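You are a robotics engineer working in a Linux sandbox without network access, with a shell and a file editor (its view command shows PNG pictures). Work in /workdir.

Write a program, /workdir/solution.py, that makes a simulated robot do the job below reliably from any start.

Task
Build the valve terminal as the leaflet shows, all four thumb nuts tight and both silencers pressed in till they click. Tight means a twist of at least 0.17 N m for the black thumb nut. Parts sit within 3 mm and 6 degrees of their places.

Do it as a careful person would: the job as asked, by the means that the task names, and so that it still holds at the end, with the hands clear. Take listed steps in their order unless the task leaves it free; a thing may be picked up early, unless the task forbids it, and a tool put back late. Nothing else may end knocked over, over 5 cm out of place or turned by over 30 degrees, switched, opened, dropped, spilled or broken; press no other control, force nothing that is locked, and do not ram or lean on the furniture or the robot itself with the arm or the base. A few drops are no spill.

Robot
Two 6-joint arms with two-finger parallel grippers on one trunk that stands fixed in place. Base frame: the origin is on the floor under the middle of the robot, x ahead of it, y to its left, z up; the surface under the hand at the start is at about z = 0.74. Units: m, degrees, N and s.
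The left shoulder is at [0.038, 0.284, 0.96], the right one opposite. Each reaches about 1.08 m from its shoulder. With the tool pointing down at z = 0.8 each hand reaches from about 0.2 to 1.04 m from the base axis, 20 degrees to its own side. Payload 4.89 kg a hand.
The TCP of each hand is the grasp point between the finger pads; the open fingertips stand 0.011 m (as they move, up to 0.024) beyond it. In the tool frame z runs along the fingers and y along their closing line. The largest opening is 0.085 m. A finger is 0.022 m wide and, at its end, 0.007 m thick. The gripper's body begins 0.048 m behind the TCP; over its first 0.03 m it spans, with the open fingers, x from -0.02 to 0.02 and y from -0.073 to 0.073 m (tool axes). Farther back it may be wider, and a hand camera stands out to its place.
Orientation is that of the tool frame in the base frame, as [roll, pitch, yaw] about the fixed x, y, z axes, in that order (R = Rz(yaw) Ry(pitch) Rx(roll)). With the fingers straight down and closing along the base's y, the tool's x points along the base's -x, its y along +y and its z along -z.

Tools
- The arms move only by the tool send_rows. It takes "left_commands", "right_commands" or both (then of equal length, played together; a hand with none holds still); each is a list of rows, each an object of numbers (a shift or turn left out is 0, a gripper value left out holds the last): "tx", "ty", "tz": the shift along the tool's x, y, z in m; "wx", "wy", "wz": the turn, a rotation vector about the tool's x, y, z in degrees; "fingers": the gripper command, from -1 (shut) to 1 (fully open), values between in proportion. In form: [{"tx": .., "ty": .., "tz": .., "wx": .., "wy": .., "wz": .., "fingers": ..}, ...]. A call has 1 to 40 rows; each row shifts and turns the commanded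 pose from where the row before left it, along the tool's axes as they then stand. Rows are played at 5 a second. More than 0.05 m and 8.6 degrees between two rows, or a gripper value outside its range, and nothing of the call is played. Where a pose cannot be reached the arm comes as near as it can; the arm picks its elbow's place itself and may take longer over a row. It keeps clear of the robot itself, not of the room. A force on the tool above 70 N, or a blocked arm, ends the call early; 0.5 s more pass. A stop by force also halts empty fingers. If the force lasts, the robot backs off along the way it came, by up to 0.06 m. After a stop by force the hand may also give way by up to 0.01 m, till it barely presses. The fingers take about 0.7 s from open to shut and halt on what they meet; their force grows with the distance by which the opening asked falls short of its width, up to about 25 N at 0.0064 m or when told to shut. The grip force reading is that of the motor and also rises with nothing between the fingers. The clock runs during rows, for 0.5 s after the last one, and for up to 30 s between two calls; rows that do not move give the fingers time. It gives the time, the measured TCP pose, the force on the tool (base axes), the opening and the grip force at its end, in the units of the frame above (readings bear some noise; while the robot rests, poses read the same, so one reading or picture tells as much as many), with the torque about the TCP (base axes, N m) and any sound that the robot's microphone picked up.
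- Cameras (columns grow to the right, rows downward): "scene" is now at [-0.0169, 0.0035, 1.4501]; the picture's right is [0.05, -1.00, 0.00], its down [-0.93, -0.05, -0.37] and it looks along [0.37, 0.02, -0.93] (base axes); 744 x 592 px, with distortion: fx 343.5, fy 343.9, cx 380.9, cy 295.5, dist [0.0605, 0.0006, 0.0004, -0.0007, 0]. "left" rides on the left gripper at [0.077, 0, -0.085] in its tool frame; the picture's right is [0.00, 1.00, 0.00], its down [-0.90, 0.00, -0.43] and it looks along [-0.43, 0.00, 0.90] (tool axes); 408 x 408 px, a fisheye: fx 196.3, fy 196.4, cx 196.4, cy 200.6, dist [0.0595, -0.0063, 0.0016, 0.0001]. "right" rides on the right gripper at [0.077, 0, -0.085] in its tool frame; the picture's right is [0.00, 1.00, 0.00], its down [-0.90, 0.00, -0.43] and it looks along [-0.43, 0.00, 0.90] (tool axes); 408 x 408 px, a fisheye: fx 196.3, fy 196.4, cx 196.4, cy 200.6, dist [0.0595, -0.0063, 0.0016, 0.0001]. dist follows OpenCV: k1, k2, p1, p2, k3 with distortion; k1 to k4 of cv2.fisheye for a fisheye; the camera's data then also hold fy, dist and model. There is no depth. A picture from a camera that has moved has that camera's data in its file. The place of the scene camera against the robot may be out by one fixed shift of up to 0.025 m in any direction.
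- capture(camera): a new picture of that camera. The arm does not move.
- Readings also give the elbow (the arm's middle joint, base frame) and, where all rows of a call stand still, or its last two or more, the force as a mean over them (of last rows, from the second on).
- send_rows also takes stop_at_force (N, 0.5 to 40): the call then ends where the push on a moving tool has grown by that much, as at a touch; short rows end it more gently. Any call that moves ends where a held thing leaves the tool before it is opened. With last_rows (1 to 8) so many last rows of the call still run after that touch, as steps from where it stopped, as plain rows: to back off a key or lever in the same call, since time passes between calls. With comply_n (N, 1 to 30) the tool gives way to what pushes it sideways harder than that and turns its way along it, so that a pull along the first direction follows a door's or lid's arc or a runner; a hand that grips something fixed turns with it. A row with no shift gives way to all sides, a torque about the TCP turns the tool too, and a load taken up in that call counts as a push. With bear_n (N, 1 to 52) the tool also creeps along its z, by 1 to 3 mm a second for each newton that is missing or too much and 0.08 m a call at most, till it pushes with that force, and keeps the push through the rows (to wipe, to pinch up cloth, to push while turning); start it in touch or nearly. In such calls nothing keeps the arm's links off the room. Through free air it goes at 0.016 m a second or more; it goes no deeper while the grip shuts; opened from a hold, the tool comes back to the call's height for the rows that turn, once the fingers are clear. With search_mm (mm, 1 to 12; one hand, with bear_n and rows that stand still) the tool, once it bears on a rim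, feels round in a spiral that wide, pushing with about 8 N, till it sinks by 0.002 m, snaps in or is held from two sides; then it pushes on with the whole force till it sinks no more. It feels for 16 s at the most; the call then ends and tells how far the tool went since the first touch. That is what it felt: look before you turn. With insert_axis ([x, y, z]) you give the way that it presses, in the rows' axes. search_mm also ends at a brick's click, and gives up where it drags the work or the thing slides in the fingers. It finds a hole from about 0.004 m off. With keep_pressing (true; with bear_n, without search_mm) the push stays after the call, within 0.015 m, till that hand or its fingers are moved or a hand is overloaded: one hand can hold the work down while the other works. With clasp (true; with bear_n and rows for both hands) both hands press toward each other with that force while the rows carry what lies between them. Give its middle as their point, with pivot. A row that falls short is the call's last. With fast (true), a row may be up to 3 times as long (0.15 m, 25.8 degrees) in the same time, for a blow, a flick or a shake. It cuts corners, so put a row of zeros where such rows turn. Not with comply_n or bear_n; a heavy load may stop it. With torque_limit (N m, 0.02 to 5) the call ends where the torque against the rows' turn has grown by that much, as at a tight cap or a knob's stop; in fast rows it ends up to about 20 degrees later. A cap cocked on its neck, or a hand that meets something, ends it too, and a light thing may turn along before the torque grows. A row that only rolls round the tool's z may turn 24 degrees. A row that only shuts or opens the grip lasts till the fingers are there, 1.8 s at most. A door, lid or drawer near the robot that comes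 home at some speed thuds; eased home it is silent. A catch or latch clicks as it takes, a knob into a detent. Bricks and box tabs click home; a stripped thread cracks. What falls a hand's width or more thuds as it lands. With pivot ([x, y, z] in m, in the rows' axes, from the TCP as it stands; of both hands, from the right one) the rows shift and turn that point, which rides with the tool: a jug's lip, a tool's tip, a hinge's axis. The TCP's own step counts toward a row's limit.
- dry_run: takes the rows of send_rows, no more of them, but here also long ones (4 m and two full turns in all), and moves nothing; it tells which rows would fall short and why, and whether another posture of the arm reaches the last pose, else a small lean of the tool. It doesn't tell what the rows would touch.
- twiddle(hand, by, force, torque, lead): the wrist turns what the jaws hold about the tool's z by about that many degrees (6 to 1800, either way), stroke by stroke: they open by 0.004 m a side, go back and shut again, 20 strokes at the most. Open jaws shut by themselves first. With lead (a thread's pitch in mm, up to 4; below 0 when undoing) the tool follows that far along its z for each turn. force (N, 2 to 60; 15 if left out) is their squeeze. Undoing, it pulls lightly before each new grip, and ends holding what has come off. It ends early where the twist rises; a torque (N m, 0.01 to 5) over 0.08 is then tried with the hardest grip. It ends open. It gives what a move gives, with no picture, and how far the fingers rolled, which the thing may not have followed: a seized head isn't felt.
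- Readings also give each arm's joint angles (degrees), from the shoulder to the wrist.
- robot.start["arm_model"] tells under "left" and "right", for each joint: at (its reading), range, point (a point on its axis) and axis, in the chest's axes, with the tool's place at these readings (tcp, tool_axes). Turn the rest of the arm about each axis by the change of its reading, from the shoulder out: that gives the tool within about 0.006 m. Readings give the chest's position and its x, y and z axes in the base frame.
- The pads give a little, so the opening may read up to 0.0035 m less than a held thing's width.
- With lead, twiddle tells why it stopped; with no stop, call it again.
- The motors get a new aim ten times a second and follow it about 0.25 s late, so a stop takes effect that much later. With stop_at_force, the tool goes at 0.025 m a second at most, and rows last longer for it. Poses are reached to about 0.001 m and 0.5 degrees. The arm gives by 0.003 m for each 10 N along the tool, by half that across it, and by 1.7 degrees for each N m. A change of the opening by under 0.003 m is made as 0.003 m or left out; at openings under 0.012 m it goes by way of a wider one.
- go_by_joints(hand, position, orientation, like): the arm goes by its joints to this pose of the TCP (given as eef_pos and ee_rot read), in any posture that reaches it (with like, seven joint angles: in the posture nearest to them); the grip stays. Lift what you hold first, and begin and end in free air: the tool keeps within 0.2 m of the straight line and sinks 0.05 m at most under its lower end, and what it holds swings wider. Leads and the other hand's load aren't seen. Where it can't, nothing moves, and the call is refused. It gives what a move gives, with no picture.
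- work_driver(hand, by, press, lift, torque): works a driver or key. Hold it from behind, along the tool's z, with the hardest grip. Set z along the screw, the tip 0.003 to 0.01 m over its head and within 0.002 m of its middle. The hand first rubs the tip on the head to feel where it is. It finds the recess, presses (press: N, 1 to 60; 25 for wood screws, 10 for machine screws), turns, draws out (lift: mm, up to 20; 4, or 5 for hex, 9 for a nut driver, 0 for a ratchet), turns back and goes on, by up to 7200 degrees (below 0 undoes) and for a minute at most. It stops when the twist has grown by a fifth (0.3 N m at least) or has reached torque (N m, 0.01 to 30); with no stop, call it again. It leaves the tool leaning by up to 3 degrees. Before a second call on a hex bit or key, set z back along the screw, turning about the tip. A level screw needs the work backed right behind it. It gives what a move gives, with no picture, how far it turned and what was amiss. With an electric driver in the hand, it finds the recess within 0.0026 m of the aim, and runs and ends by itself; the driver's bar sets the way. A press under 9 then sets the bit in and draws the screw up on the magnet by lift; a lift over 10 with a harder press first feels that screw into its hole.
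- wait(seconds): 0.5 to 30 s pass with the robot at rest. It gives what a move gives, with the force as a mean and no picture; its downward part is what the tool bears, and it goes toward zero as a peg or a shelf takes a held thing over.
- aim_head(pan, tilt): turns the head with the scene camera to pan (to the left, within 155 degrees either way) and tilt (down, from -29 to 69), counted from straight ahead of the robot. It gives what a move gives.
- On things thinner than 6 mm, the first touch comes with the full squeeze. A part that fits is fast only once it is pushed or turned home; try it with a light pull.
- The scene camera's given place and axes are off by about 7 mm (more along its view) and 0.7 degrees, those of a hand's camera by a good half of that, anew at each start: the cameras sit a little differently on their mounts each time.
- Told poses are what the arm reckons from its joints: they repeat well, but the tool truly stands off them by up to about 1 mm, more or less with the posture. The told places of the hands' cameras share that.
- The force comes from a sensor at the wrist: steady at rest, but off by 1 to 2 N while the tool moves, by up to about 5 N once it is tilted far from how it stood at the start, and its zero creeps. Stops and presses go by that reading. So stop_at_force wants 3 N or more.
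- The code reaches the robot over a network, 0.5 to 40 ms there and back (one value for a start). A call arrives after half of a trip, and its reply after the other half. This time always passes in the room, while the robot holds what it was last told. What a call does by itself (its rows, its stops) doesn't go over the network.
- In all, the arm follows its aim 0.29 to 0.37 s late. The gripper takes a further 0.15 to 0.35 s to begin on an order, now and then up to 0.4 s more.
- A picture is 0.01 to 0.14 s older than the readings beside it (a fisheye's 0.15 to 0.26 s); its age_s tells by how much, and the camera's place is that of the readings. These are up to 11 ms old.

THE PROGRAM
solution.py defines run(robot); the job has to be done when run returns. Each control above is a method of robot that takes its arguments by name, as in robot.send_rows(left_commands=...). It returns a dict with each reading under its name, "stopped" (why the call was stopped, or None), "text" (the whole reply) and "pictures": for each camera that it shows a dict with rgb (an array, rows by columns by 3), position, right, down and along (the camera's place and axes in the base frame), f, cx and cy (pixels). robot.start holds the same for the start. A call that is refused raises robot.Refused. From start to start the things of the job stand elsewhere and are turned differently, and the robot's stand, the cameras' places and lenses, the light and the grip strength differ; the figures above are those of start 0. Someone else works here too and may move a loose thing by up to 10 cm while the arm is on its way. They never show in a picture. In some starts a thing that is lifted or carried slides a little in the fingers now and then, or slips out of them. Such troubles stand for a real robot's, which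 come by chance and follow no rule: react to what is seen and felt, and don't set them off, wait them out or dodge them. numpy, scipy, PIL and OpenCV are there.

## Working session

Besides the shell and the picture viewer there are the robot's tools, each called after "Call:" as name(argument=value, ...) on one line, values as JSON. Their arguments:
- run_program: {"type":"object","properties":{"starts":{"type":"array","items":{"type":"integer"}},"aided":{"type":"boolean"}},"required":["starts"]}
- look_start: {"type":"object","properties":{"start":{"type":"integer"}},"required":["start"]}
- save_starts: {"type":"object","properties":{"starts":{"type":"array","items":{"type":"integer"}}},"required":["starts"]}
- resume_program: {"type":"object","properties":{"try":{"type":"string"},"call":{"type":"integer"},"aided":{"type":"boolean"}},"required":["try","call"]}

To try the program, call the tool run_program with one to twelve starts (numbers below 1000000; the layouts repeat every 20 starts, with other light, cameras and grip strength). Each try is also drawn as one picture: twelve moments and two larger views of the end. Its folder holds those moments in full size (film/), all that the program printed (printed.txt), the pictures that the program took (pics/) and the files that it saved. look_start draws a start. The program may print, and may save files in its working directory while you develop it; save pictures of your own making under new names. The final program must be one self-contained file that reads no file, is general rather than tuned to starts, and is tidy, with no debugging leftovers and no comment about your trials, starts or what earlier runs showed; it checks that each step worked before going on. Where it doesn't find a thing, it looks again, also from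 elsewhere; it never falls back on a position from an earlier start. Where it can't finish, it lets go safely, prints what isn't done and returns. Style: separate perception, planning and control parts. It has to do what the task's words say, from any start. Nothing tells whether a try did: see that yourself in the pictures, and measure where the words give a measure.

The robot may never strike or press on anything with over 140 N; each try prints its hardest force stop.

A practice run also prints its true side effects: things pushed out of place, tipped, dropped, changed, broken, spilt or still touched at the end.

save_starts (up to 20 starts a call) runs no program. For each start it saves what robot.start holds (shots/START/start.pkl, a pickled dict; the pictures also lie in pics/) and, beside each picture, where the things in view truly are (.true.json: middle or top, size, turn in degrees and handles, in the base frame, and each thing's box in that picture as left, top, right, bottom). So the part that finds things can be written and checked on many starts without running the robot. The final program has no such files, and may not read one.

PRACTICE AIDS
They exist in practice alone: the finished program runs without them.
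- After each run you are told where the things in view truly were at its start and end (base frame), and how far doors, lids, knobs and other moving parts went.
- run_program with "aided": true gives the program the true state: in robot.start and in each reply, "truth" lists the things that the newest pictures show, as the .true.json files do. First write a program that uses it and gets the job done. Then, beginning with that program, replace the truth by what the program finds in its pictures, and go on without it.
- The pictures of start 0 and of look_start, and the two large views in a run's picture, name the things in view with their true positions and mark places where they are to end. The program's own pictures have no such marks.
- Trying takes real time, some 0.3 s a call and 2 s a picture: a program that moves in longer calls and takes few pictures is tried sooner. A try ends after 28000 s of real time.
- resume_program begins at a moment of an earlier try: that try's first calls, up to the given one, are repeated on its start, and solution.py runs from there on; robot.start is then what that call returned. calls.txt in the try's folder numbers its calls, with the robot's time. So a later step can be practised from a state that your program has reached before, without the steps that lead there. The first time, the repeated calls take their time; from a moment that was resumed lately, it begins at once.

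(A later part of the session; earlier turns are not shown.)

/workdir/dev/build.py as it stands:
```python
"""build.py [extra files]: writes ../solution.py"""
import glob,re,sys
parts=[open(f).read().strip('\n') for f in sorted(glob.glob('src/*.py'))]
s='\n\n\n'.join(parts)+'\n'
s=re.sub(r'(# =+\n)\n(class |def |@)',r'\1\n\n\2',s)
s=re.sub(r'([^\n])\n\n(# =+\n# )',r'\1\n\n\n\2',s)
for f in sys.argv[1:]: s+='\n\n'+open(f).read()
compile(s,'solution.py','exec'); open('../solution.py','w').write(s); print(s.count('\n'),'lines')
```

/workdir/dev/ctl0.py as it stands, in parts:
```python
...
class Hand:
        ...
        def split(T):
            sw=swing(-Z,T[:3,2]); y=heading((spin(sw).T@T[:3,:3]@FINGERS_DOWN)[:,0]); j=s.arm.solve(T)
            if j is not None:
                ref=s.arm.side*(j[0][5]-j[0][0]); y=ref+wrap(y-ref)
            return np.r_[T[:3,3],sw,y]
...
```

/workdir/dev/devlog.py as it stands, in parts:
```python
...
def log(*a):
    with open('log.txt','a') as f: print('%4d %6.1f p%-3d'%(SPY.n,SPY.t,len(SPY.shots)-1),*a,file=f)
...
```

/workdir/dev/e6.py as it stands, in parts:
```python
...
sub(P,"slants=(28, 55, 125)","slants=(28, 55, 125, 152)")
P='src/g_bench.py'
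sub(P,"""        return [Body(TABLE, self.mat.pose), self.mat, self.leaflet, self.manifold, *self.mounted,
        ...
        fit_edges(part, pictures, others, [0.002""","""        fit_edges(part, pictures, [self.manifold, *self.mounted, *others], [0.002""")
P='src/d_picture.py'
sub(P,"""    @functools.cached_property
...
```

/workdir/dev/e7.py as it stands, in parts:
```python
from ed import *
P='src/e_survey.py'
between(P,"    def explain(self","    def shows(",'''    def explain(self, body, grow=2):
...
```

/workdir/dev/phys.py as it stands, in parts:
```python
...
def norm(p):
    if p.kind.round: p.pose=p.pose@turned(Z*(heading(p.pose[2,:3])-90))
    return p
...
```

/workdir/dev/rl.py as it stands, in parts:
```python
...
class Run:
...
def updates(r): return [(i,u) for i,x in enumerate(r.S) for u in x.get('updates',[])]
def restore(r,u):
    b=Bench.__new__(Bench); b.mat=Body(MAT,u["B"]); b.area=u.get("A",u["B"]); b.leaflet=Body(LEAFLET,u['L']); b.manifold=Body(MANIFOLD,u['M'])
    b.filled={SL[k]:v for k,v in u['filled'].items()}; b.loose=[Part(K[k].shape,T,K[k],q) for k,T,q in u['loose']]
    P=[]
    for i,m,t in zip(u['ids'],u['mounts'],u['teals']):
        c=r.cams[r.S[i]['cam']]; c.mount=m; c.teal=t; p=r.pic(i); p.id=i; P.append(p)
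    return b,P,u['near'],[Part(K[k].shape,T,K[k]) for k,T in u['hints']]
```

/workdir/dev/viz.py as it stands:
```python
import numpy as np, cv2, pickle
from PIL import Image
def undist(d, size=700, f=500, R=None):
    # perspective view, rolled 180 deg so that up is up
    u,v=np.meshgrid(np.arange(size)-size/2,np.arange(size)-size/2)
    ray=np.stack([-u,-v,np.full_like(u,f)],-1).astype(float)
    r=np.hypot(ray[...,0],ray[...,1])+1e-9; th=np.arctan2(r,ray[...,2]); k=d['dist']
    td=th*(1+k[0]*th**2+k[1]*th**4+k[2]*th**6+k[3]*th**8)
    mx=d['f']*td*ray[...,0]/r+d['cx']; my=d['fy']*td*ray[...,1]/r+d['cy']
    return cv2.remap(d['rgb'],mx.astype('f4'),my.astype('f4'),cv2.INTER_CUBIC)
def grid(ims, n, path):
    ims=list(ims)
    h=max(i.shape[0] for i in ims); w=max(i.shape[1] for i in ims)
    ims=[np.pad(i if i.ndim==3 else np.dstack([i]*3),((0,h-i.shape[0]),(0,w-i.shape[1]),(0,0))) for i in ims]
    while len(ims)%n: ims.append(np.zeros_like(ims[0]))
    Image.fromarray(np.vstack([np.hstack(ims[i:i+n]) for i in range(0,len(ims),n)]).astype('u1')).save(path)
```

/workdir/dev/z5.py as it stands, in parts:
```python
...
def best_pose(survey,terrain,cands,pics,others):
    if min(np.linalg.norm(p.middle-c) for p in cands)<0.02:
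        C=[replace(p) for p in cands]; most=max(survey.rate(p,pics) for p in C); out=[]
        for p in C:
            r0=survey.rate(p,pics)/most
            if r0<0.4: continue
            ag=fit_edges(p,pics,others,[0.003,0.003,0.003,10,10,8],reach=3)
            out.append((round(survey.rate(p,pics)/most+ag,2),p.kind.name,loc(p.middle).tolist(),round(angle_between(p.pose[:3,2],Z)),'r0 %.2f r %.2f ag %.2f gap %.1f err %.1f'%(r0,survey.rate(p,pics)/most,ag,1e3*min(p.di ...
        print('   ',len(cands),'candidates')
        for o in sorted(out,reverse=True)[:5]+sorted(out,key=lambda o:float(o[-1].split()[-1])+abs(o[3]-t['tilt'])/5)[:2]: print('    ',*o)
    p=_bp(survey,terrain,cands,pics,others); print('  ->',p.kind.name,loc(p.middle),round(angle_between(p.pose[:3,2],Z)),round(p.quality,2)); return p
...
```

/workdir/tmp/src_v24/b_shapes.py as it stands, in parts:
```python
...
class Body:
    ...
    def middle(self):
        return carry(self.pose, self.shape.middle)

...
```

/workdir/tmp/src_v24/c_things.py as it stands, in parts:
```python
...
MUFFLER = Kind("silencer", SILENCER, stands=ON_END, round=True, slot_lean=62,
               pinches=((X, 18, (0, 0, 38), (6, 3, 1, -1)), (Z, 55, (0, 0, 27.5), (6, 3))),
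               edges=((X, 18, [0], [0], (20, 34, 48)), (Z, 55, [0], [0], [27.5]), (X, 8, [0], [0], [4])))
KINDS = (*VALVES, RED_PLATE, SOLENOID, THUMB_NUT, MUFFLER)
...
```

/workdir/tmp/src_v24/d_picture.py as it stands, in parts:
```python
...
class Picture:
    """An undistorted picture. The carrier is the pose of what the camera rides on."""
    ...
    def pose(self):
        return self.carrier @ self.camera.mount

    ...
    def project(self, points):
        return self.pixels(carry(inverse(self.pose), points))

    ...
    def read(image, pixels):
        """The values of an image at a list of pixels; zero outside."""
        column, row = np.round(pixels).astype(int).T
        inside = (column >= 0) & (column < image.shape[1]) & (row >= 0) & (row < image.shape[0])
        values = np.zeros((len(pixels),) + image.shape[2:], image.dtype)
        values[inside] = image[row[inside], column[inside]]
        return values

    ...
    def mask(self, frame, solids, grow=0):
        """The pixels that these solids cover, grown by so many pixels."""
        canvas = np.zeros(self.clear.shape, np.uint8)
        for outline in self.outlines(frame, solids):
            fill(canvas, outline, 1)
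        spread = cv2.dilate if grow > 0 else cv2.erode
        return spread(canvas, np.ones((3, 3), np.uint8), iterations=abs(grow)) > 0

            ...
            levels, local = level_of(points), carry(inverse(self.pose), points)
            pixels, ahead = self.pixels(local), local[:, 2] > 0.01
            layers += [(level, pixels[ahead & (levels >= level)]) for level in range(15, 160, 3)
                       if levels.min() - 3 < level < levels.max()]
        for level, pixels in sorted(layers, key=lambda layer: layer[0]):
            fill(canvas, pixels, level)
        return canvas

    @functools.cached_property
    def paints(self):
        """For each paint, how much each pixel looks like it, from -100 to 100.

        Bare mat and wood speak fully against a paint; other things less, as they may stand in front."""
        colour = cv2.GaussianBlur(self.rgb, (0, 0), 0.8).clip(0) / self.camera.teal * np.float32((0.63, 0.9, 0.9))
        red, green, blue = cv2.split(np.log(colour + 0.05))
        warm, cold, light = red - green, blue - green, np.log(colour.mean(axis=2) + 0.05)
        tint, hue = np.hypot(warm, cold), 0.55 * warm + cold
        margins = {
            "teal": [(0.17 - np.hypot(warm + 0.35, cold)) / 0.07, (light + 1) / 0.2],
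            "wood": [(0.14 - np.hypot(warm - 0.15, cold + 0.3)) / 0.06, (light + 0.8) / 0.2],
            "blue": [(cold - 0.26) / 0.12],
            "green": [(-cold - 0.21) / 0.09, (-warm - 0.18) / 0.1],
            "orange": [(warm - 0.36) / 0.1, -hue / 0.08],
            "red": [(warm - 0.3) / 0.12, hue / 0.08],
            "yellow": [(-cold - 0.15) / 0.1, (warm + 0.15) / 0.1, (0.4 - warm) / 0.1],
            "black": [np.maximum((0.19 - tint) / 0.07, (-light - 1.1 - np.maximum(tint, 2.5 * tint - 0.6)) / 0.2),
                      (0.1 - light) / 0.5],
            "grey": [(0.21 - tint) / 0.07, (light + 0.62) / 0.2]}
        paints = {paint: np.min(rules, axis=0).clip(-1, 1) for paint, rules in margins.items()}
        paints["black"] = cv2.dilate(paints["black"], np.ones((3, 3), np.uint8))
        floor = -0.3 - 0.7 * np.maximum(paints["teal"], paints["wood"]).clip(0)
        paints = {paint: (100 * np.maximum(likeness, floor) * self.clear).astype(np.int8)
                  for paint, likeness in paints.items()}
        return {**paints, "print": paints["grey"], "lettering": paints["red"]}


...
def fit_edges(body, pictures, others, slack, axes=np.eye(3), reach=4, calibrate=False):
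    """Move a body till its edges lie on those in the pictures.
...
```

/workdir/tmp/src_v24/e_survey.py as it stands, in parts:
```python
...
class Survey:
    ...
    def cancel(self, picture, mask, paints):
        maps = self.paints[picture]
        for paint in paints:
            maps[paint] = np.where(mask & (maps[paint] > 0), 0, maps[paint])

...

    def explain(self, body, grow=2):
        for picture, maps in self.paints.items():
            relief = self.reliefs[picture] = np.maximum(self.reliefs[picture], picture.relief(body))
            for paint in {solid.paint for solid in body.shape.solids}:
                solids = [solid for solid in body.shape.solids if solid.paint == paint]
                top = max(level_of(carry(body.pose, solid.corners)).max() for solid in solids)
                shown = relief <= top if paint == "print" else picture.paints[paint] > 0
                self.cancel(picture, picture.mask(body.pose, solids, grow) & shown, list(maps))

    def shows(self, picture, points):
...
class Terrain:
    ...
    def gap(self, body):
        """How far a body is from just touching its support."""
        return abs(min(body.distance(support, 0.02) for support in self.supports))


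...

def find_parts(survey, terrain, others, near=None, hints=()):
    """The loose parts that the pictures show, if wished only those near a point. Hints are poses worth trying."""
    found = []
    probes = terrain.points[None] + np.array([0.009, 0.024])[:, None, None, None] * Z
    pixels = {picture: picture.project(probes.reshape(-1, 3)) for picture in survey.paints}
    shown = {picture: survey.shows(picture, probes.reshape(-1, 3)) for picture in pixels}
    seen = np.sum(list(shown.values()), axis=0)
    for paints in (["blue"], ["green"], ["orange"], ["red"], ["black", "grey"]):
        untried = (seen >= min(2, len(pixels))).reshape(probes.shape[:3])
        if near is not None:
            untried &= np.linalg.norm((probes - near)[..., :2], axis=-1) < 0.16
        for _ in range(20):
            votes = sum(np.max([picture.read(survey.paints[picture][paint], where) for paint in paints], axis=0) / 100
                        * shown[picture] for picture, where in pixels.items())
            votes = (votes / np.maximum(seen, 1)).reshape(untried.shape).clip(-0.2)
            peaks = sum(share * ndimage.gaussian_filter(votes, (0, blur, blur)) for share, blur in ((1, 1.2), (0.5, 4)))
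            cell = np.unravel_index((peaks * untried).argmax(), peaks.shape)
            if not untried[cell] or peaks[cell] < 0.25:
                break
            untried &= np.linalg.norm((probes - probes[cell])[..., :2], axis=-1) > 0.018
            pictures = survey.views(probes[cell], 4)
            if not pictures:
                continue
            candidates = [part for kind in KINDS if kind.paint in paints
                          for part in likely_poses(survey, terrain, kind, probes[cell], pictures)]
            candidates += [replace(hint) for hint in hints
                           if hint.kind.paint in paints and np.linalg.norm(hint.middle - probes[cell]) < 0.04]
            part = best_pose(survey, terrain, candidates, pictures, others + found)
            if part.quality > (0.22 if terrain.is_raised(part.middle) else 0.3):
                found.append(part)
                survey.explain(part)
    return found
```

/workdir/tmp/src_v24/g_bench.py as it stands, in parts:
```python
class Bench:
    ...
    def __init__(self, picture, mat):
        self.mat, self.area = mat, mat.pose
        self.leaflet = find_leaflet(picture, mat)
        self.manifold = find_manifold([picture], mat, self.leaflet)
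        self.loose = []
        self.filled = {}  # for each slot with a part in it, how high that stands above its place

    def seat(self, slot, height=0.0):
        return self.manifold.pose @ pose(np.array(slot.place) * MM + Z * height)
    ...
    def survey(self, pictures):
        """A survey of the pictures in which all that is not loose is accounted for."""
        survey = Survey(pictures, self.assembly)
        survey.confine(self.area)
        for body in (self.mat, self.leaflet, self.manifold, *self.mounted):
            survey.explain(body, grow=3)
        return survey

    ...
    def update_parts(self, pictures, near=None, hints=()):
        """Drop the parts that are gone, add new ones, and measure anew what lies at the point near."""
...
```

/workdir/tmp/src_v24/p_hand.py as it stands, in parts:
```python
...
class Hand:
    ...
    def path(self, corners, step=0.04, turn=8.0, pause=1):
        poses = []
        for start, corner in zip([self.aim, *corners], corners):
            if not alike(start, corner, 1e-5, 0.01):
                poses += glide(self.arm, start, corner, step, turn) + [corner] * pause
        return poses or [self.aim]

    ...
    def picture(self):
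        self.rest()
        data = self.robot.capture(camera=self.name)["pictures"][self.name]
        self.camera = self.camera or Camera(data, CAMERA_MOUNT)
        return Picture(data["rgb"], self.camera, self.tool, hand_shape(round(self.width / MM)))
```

```bash
cd /workdir/dev; python build.py; wc -l ../solution.py; ls -t /tmp/*.py | head -5; cat $(ls -t /tmp/*.py | head -1); cat lab.py; cat ed.py; cat dropper2.py
```

```text
2189 lines
2189 ../solution.py
/tmp/c12.py
/tmp/c11.py
/tmp/c10.py
/tmp/e4.py
/tmp/c9.py
import sys; sys.path.insert(0,'/workdir/dev')
exec(open('rl.py').read())
from PIL import Image
def chan(p,s):
    colour = cv2.GaussianBlur(p.rgb, (0, 0), s).clip(0) / p.camera.teal * np.float32((0.63, 0.9, 0.9))
    red, green, blue = cv2.split(np.log(colour + 0.05)); return red - green, blue - green, np.log(colour.mean(axis=2) + 0.05)
rows=[]
for name,c,ks in (('030_start142',(0.576,-0.186,0.765),(269,332,285)),('030_start146',(0.288,0.015,0.761),(263,268,311)),('030_start151',(0.645,0.111,0.817),(281,290,264,))):
    r=Run(name); ims=[]; c=np.array(c)
    for k in ks:
        p=r.pic(k); W,C,L=chan(p,1.2); q=np.round(p.project(c)).astype(int)+100; crop=lambda im:np.pad(im,((100,100),(100,100),(0,0)))[q[1]-100:q[1]+100,q[0]-100:q[0]+100]
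        g=p.paints['grey']>0; cream=g&(C+0.5*W<-0.035)&(abs(W)<0.07)
        v=p.rgb.clip(0,255).astype(np.uint8).copy(); m=v//2; m[cream]=(255,255,0)
        ims+= [crop(v),crop(m)]
    rows.append(cv2.resize(np.hstack(ims),None,fx=1.5,fy=1.5)); del r
Image.fromarray(np.vstack(rows)).save('../tmp/a.png')
import os,glob,pickle,time,sys
for m in sorted(glob.glob('/workdir/dev/src/*.py')):
    exec(compile(open(m).read(),m,'exec'))
from viz import grid
np.set_printoptions(precision=3,suppress=True,linewidth=200)
STARTS=(0,3,4,6,9,10,11,12,14,15,18,19)
def tool_of(r,h): return pose(r[h+'_eef_pos'],Rotation.from_euler('xyz',r[h+'_ee_rot'],degrees=True).as_matrix())
def ortho(R):
    u,_,v=np.linalg.svd(R); return u@v
class Data:
    def __init__(s,n):
        s.n=n; s.D=pickle.load(open(glob.glob(f'/workdir/runs/01[23]_start{n}/data.pkl')[0],'rb')); s.S=s.D['shots']; s.cams={}
        for x in s.S: 
            if x['cam'] not in s.cams: s.cams[x['cam']]=Camera(x,np.eye(4) if x['cam']=='scene' else CAMERA_MOUNT)
        T=s.D['truth']; get=lambda n:([t for t in T if t['name']==n]+[None])[0]
        fr=lambda t,z: t and pose((*t['centre'][:2],z),spin(Z*t['yaw']))
        s.M=fr(get('valve manifold'),0.79); s.B=fr(get('valve terminal board'),0.752); s.L=fr(get('valve terminal leaflet'),0.74); s.parts=s.D['parts']
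        f=f'/workdir/tmp/cal{n}.pkl'
        if os.path.exists(f):
            c=pickle.load(open(f,'rb')); s.Mfit=c['M']; s.B=c.get('B',s.B); s.L=c.get('L',s.L)
            for h in HANDS: s.cams[h].mount=c[h]
            for h,t in c.get('teal',{}).items(): s.cams[h].teal=t
    def pic(s,x):
        h=x['cam']
        if h=='scene': return Picture(x['rgb'],s.cams[h],pose(x['position'],ortho(np.stack([x['right'],x['down'],x['along']],1))))
        return Picture(x['rgb'],s.cams[h],tool_of(x['read'],h),hand_shape(round(x['read'][h+'_width']*1000)))
    def pics(s,tag,h=None): return [s.pic(x) for x in s.S if x['tag']==tag and h in(None,x['cam'])]
def show(p,bodies,centre=None,half=160,k=2,others=(),gam=0.7,mask=True):
    c=np.round(p.project(bodies[0].middle if centre is None else centre)).astype(int)-half
    im=p.rgb.clip(0,255).copy()
    if mask: im[~p.clear]=im[~p.clear]*0.7+np.array([50,0,50])
    im=cv2.warpAffine(im,np.array([[k,0,-c[0]*k],[0,k,-c[1]*k]],float),(int(2*half*k),)*2,flags=cv2.INTER_CUBIC).clip(0,255)
    im=(255*(im/255)**gam).astype('u1')
    for b in bodies:
        for q in np.round((p.project(visible_edges(b,p,others)[0])-c)*k).astype(int): cv2.circle(im,tuple(map(int,q)),0,(255,255,0),-1)
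    return im[::-1,::-1]
def shape_of(name):
    return valve_shape(name.split()[0]) if 'valve' in name else PLATE if 'plate' in name else COIL if 'coil' in name else NUT if 'nut' in name else SILENCER
def true_body(t):
    sh=shape_of(t['name']); R=spin(Z*t['yaw']); return Body(sh,pose(np.array(t['centre'])-R@sh.middle,R))
def sub(path, old, new, count=1):
    s=open('/workdir/dev/'+path).read()
    assert s.count(old)>=1, ('missing', path, old[:60])
    assert count==0 or s.count(old)==count, ('ambiguous', path, s.count(old), old[:60])
    open('/workdir/dev/'+path,'w').write(s.replace(old,new))
def between(path, first, last, new):
    s=open('/workdir/dev/'+path).read()
    a=s.index(first); b=s.index(last,a) if last else len(s)
    open('/workdir/dev/'+path,'w').write(s[:a]+new+s[b:])

# ---- development harness: lets go of parts somewhere on the way, to practise getting them back
_co=Fitter.carry_over; _send=Hand.send; RNG=None; DROPS=collections.Counter(); ARMED=[False]
def _carry(s,frame,height):
    global RNG
    RNG=RNG or np.random.default_rng(int(abs(s.robot.start['left_eef_pos'][0])*1e4+abs(s.robot.start['right_eef_pos'][1])*1e7))
    slot=s.open_slots[0]; ARMED[0]=DROPS[slot]<1 and RNG.random()<0.45
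    if ARMED[0]: DROPS[slot]+=1
    try: return _co(s,frame,height)
    finally: ARMED[0]=False
def _s(s,rows,**o):
    if ARMED[0] and s.load and len(rows)>5:
        ARMED[0]=False; k=int(RNG.integers(0,len(rows)-3)); rows=[dict(r) for r in rows[:k+5]]; rows[k]['fingers']=float(2*(s.width+0.006)/0.085-1); log('DROP',s.load.kind.name,k)
    return _send(s,rows,**o)
Fitter.carry_over=_carry; Hand.send=_s
```

```bash
cd /workdir/dev; cat > /tmp/k0.py <<'E'
import sys; sys.path.insert(0,'/workdir/dev'); exec(open('rl.py').read())
for name in ('030_start142','030_start146','030_start151'):
    r=Run(name); U=updates(r)
    print(name,len(r.S),[(i,len(u['ids']),u['near'] is not None,len(u['filled'])) for i,u in U[-16:]])
E
OMP_NUM_THREADS=1 python /tmp/k0.py; tail -12 ../runs/030_start151*/log.txt | cut -c1-200
```

```text
030_start142 360 [(245, 3, True, 10), (249, 2, True, 10), (251, 4, True, 10), (256, 2, True, 10), (263, 2, True, 11), (265, 4, True, 11), (269, 3, True, 11), (272, 3, True, 11), (275, 3, True, 11), (278, 3, True, 11), (296, 18, False, 11), (298, 2, True, 11), (300, 4, True, 11), (323, 18, False, 12), (347, 24, False, 12), (359, 12, False, 12)]
030_start146 335 [(219, 2, True, 10), (221, 4, True, 10), (226, 2, True, 10), (228, 4, True, 10), (233, 2, True, 10), (240, 2, True, 11), (244, 3, True, 11), (247, 3, True, 11), (250, 3, True, 11), (253, 3, True, 11), (271, 18, False, 11), (273, 2, True, 11), (275, 4, True, 11), (298, 18, False, 12), (322, 24, False, 12), (334, 12, False, 12)]
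030_start151 330 [(228, 2, True, 10), (230, 4, True, 10), (235, 2, True, 10), (237, 4, True, 10), (242, 2, True, 10), (249, 2, True, 11), (253, 3, True, 11), (255, 2, True, 11), (262, 2, True, 12), (266, 3, True, 12), (269, 3, True, 12), (272, 3, True, 12), (275, 3, True, 12), (293, 18, False, 12), (317, 24, False, 12), (329, 12, False, 12)]
  File "solution.py", line 2222, in g
    r=f(*a,**k)
  File "solution.py", line 1854, in work_on
    self.advance(slot)
    ~~~~~~~~~~~~^^^^^^
  File "solution.py", line 1898, in advance
    part = self.choose_part(slot)
  File "solution.py", line 1891, in choose_part
    raise RuntimeError(f"no {slot.kind.name} can be found")
RuntimeError: no silencer can be found

2279 3542.8 p329 END real 4308 cpu 644 MB 681
```

```bash
cd /workdir/dev; cat > /tmp/p1.py <<'E'
import sys; sys.path.insert(0,'/workdir/dev'); from ed import *
sub('src/d_picture.py' if 'def paints' in open('/workdir/dev/src/d_picture.py').read() else 'src/e_survey.py','''    @functools.cached_property
    def paints(self):
''','''    def tones(self, blur):
        """For each pixel how warm, how cold and how light it is, with the mat's colour as the standard."""
        colour = cv2.GaussianBlur(self.rgb, (0, 0), blur).clip(0) / self.camera.teal * np.float32((0.63, 0.9, 0.9))
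        red, green, blue = cv2.split(np.log(colour + 0.05))
        return red - green, blue - green, np.log(colour.mean(axis=2) + 0.05)

    @functools.cached_property
    def cream(self):
        """The pixels with the faint tint that sets a silencer off from paper and metal."""
        warm, cold, _ = self.tones(1.2)
        return (self.paints["grey"] > 0) & (cold + 0.5 * warm < -0.035) & (abs(warm) < 0.07)

    @functools.cached_property
    def paints(self):
''')
sub('src/d_picture.py','''        colour = cv2.GaussianBlur(self.rgb, (0, 0), 0.8).clip(0) / self.camera.teal * np.float32((0.63, 0.9, 0.9))
        red, green, blue = cv2.split(np.log(colour + 0.05))
        warm, cold, light = red - green, blue - green, np.log(colour.mean(axis=2) + 0.05)
''','''        warm, cold, light = self.tones(0.8)
''')
sub('src/e_survey.py','''    def explain(self, body, grow=2):
''','''    def explain(self, body, grow=2, keen=False):
        """Take away the paint that a body accounts for; if keen, not what may be a silencer in front of it."""
''')
sub('src/e_survey.py','''                self.cancel(picture, picture.mask(body.pose, solids, grow) & shown, list(maps))
''','''                shown = shown & ~picture.cream if keen else shown
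                self.cancel(picture, picture.mask(body.pose, solids, grow) & shown, list(maps))
''')
sub('src/g_bench.py','''            survey.explain(body, grow=3)
''','''            survey.explain(body, grow=3, keen=self.keen)
''')
sub('src/g_bench.py','''        self.filled = {}  # for each slot with a part in it, how high that stands above its place
''','''        self.filled = {}  # for each slot with a part in it, how high that stands above its place
        self.keen = False  # whether silencers are also sought on white things, at the risk of false finds
''')
E
python /tmp/p1.py; sed -i 's/b=Bench.__new__(Bench); /b=Bench.__new__(Bench); b.keen=u.get("keen",False); /' rl.py
cat > /tmp/k1.py <<'E'
import sys; sys.path.insert(0,'/workdir/dev'); exec(open('rl.py').read())
for name,c,ids in [x for x in (('030_start142',(0.576,-0.186,0.765),(269,272,275,323,347,359)),('030_start146',(0.288,0.015,0.761),(244,247,298,322,334)),('030_start151',(0.645,0.111,0.817),(266,269,272,275,293,317,329))) if x[0][-3:] in sys.argv[1:]]:
    r=Run(name); U=dict(updates(r))
    for i in ids:
        b,P,near,hints=restore(r,U[i]); b.keen=True; old=list(b.loose); t=time.time(); b.update_parts(P,near,hints)
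        print(name,i,len(P),'%.0fs'%(time.time()-t),[(p.kind.name,np.round(p.middle,3).tolist(),round(p.quality,2),round(float(np.linalg.norm(p.middle-c))*1000),round(float(np.degrees(np.arccos(abs(p.pose[2,2])))))) for p in b.loose if not any(p is o for o in old)],flush=True)
        del P,b
    del r
E
OMP_NUM_THREADS=1 python /tmp/k1.py 142 146 > /tmp/k1a.txt 2>&1 & OMP_NUM_THREADS=1 python /tmp/k1.py 151 > /tmp/k1b.txt 2>&1; wait; cat /tmp/k1a.txt /tmp/k1b.txt | sed 's/np.float64//g' | cut -c1-420
```

```text
Still running in the background as job /tmp/bash_jobs.1000/98765232eade (pid 1529).
```

```bash
cat /tmp/k1a.txt /tmp/k1b.txt | sed 's/np.float64//g' | cut -c1-420
```

```text
030_start142 269 3 52s [('silencer', [0.578, -0.186, 0.764], (0.77), 2, 39), ('silencer', [0.432, -0.229, 0.816], (0.27), 158, 52), ('silencer', [0.496, -0.122, 0.833], (0.31), 123, 5), ('silencer', [0.466, -0.227, 0.813], (0.22), 127, 41)]
030_start142 272 3 18s [('silencer', [0.577, -0.187, 0.763], (0.84), 2, 31), ('silencer', [0.494, -0.241, 0.791], (0.32), 102, 90)]
030_start142 275 3 66s [('silencer', [0.577, -0.187, 0.763], (0.8), 3, 31), ('coil', [0.492, -0.22, 0.821], (0.32), 107, 85), ('coil', [0.499, -0.172, 0.811], (0.43), 91, 0), ('silencer', [0.427, -0.233, 0.818], (0.34), 165, 10), ('silencer', [0.444, -0.214, 0.818], (0.36), 145, 0)]
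030_start142 323 18 114s [('coil', [0.632, -0.419, 0.828], (0.37), 248, 74), ('silencer', [0.693, -0.389, 0.768], (0.31), 235, 0), ('silencer', [0.719, -0.399, 0.769], (0.41), 256, 29), ('coil', [0.651, -0.385, 0.752], (0.32), 213, 75), ('silencer', [0.576, -0.187, 0.764], (0.64), 1, 31), ('silencer', [0.484, -0.229, 0.835], (0.35), 124, 56), ('silencer', [0.448, -0.002, 0.784], (0.33), 225, 90), ('coil', [0.63, 0.04
030_start142 347 24 148s [('silencer', [0.576, -0.186, 0.764], (0.79), 1, 32), ('silencer', [0.496, -0.131, 0.797], (0.37), 102, 50), ('silencer', [0.496, -0.051, 0.807], (0.4), 163, 55), ('coil', [0.633, 0.025, 0.791], (0.35), 220, 31), ('silencer', [0.46, -0.232, 0.819], (0.25), 135, 0)]
030_start142 359 12 118s [('silencer', [0.576, -0.187, 0.764], (0.64), 2, 32), ('silencer', [0.466, -0.249, 0.82], (0.41), 139, 0)]
030_start146 244 3 42s [('silencer', [0.524, -0.068, 0.803], (0.23), 254, 90), ('silencer', [0.485, -0.074, 0.823], (0.3), 225, 32)]
030_start146 247 3 13s [('silencer', [0.483, 0.054, 0.819], (0.28), 208, 90)]
030_start151 266 3 29s [('silencer', [0.611, 0.092, 0.795], (0.32), 45, 90)]
030_start151 269 3 35s [('silencer', [0.644, 0.111, 0.817], (0.46), 1, 12), ('silencer', [0.658, 0.177, 0.837], (0.34), 70, 0)]
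030_start151 272 3 62s [('silencer', [0.65, 0.056, 0.82], (0.4), 55, 58), ('silencer', [0.645, 0.111, 0.817], (0.27), 0, 11), ('silencer', [0.592, -0.039, 0.788], (0.43), 162, 28), ('silencer', [0.614, 0.054, 0.834], (0.29), 68, 8)]
030_start151 275 3 55s [('silencer', [0.605, -0.044, 0.797], (0.29), 162, 90), ('silencer', [0.643, 0.006, 0.823], (0.42), 105, 51), ('silencer', [0.659, -0.05, 0.797], (0.22), 163, 90)]
030_start151 293 18 140s [('silencer', [0.639, 0.054, 0.813], (0.63), 58, 90), ('coil', [0.907, -0.003, 0.762], (0.34), 291, 17), ('coil', [0.957, -0.01, 0.767], (0.43), 338, 77), ('silencer', [0.645, 0.111, 0.818], (0.54), 1, 12), ('silencer', [0.636, 0.207, 0.828], (0.35), 97, 0), ('silencer', [0.699, 0.052, 0.82], (0.39), 80, 90)]
030_start151 317 24 138s [('silencer', [0.614, 0.055, 0.868], (0.56), 82, 90), ('coil', [0.933, -0.012, 0.771], (0.32), 316, 30), ('silencer', [0.645, 0.111, 0.818], (0.61), 1, 13), ('coil', [0.984, 0.006, 0.763], (0.39), 359, 40), ('coil', [0.876, -0.005, 0.769], (0.3), 263, 31), ('silencer', [0.649, 0.208, 0.831], (0.45), 98, 1), ('silencer', [0.636, 0.177, 0.828], (0.24), 67, 0), ('silencer', [0.717, 0.211, 0.792]
```

```bash
sleep 45; cat /tmp/k1a.txt /tmp/k1b.txt | sed 's/np.float64//g' | cut -c1-320 | grep -E "146 (298|322|334)|151 329"; kill -- -$(cat /tmp/bash_jobs.1000/98765232eade/pid) 2>/dev/null; cd /workdir/dev; cat > /tmp/p2.py <<'E'
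import sys; sys.path.insert(0,'/workdir/dev'); from ed import *
sub('src/e_survey.py','''def find_parts(survey, terrain, others, near=None, hints=()):
''','''def find_parts(survey, terrain, others, near=None, hints=(), kinds=KINDS):
''')
sub('src/e_survey.py','''        untried = (seen >= min(2, len(pixels))).reshape(probes.shape[:3])
''','''        paints = [paint for paint in paints if any(kind.paint == paint for kind in kinds)]
        untried = (seen >= min(2, len(pixels))).reshape(probes.shape[:3])
''')
sub('src/e_survey.py','''        for _ in range(20):
            votes''','''        for _ in range(20 if paints else 0):
            votes''')
sub('src/e_survey.py','''            candidates = [part for kind in KINDS if kind.paint in paints''','''            candidates = [part for kind in kinds if kind.paint in paints''')
E
python /tmp/p2.py
cat > /tmp/k2.py <<'E'
import sys; sys.path.insert(0,'/workdir/dev'); exec(open('rl.py').read())
for name,c,ids in [x for x in (('030_start142',(0.576,-0.186,0.765),(269,275,323,359)),('030_start146',(0.288,0.015,0.761),(298,322,334)),('030_start151',(0.645,0.111,0.817),(266,269,272,293,317,329))) if x[0][-3:] in sys.argv[1:]]:
    r=Run(name); U=dict(updates(r))
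    for i in ids:
        b,P,near,hints=restore(r,U[i]); b.keen=True; t=time.time(); s=b.survey(P); ter=b.terrain
        for p in b.loose: s.explain(p)
        others=[b.manifold,*b.mounted,*b.loose]; F=find_parts(s,ter,others,near,hints,[MUFFLER])
        print(name,i,len(P),'%.0fs'%(time.time()-t))
        for p in sorted(F,key=lambda p:-p.quality)[:5]:
            V=sorted([v for v in P if Picture.read(v.clear,v.project(p.middle[None]))[0]],key=lambda v:np.linalg.norm(v.eye-p.middle))[:4]
            print('   ',np.round(p.middle,3).tolist(),'q %.2f'%p.quality,'off',round(float(np.linalg.norm(p.middle-c))*1000),'agree %.2f'%fit_edges(replace(p),V,others,[1e-4]*3+[0.1]*3,reach=2),'gap %.1f'%(ter.gap(p)*1000),flush=True)
        del P,b,s
    del r
E
(OMP_NUM_THREADS=1 timeout 500 python /tmp/k2.py 146 142 > /tmp/k1a.txt 2>&1 & OMP_NUM_THREADS=1 timeout 500 python /tmp/k2.py 151 > /tmp/k1b.txt 2>&1; wait); cat /tmp/k1a.txt /tmp/k1b.txt
```

```text
030_start146 298 18 85s [('silencer', [0.292, 0.021, 0.761], (0.33), 7, 90), ('silencer', [0.459, 0.109, 0.804], (0.26), 200, 90), ('silencer', [0.488, -0.064, 0.801], (0.51), 218, 90), ('silencer', [0.537, 0.034, 0.784], (0.35), 251, 90), ('silencer', [0.502, -0.097, 0.826], (0.23), 250, 15)]
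030_start151 329 12 158s [('coil', [0.893, -0.02, 0.777], (0.51), 283, 23), ('silencer', [0.659, 0.056, 0.809], (0.32), 58, 78), ('silencer', [0.652, 0.205, 0.846], (0.27), 98, 0), ('silencer', [0.645, 0.111, 0.817], (0.4), 0, 12)]
030_start142 269 3 16s
    [0.578, -0.186, 0.764] q 0.77 off 2 agree 0.47 gap 0.1
    [0.496, -0.122, 0.833] q 0.31 off 123 agree 0.19 gap 3.0
    [0.432, -0.229, 0.816] q 0.27 off 158 agree 0.22 gap 6.5
    [0.466, -0.227, 0.813] q 0.22 off 127 agree 0.24 gap 1.3
030_start142 275 3 15s
    [0.577, -0.187, 0.763] q 0.80 off 3 agree 0.54 gap 2.7
    [0.514, -0.154, 0.914] q 0.47 off 164 agree 0.30 gap 20.0
    [0.427, -0.233, 0.818] q 0.34 off 165 agree 0.33 gap 0.3
    [0.437, -0.214, 0.814] q 0.31 off 150 agree 0.15 gap 1.2
030_start142 323 18 26s
    [0.576, -0.187, 0.764] q 0.64 off 1 agree 0.54 gap 1.2
    [0.629, -0.391, 0.751] q 0.37 off 212 agree 0.20 gap 1.8
    [0.404, -0.111, 0.821] q 0.36 off 196 agree 0.30 gap 0.1
    [0.484, -0.229, 0.835] q 0.35 off 124 agree 0.14 gap 2.0
    [0.448, -0.002, 0.784] q 0.33 off 225 agree 0.30 gap 0.7
030_start142 359 12 21s
    [0.576, -0.187, 0.764] q 0.64 off 2 agree 0.56 gap 1.6
    [0.466, -0.249, 0.82] q 0.41 off 139 agree 0.65 gap 3.8
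030_start146 298 18 26s
    [0.502, -0.098, 0.82] q 0.40 off 250 agree 0.24 gap 0.7
    [0.753, -0.202, 0.782] q 0.39 off 513 agree 0.15 gap 20.0
    [0.537, 0.034, 0.784] q 0.35 off 251 agree 0.22 gap 0.5
    [0.292, 0.021, 0.761] q 0.33 off 7 agree 0.39 gap 0.1
    [0.815, -0.189, 0.75] q 0.32 off 565 agree 0.22 gap 0.6
030_start146 322 24 25s
    [0.714, 0.226, 0.797] q 0.49 off 477 agree 0.21 gap 20.0
    [0.289, 0.015, 0.761] q 0.48 off 1 agree 0.55 gap 0.5
    [0.508, -0.079, 0.82] q 0.36 off 247 agree 0.76 gap 3.7
030_start146 334 12 24s
    [0.508, -0.079, 0.832] q 0.43 off 250 agree 0.45 gap 0.9
    [0.288, 0.015, 0.761] q 0.41 off 1 agree 0.58 gap 0.5
    [0.74, -0.195, 0.778] q 0.32 off 499 agree 0.33 gap 10.7
    [0.536, 0.151, 0.773] q 0.31 off 283 agree 0.28 gap 1.3
    [0.468, 0.061, 0.819] q 0.22 off 194 agree 0.22 gap 0.2
030_start151 266 3 7s
    [0.612, 0.092, 0.791] q 0.32 off 46 agree 0.21 gap 2.8
    [0.645, 0.111, 0.817] q 0.28 off 0 agree 0.78 gap 0.6
030_start151 269 3 6s
    [0.644, 0.111, 0.817] q 0.46 off 1 agree 0.71 gap 0.2
    [0.658, 0.177, 0.837] q 0.34 off 70 agree 0.24 gap 1.3
030_start151 272 3 11s
    [0.592, -0.039, 0.788] q 0.43 off 162 agree 0.29 gap 1.9
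    [0.65, 0.056, 0.82] q 0.40 off 55 agree 0.23 gap 0.3
    [0.645, 0.111, 0.817] q 0.27 off 0 agree 0.84 gap 0.4
030_start151 293 18 32s
    [0.639, 0.054, 0.813] q 0.63 off 58 agree 0.20 gap 3.1
    [0.955, -0.014, 0.76] q 0.56 off 339 agree 0.14 gap 1.8
    [0.699, 0.052, 0.82] q 0.39 off 80 agree 0.21 gap 1.2
    [0.659, 0.112, 0.836] q 0.39 off 24 agree 0.27 gap 5.2
    [0.636, 0.207, 0.828] q 0.35 off 97 agree 0.21 gap 2.1
030_start151 317 24 31s
    [0.645, 0.111, 0.818] q 0.61 off 1 agree 0.76 gap 0.5
    [0.614, 0.055, 0.868] q 0.56 off 82 agree 0.24 gap 5.3
    [0.612, 0.054, 0.821] q 0.49 off 66 agree 0.25 gap 0.6
    [0.649, 0.208, 0.831] q 0.45 off 98 agree 0.20 gap 0.0
    [0.976, -0.003, 0.748] q 0.38 off 356 agree 0.13 gap 0.9
030_start151 329 12 29s
    [0.934, -0.017, 0.765] q 0.46 off 321 agree 0.24 gap 2.6
    [0.893, -0.01, 0.762] q 0.35 off 281 agree 0.28 gap 3.6
    [0.659, 0.056, 0.809] q 0.32 off 58 agree 0.30 gap 0.3
    [0.652, 0.205, 0.846] q 0.27 off 98 agree 0.09 gap 2.8
```

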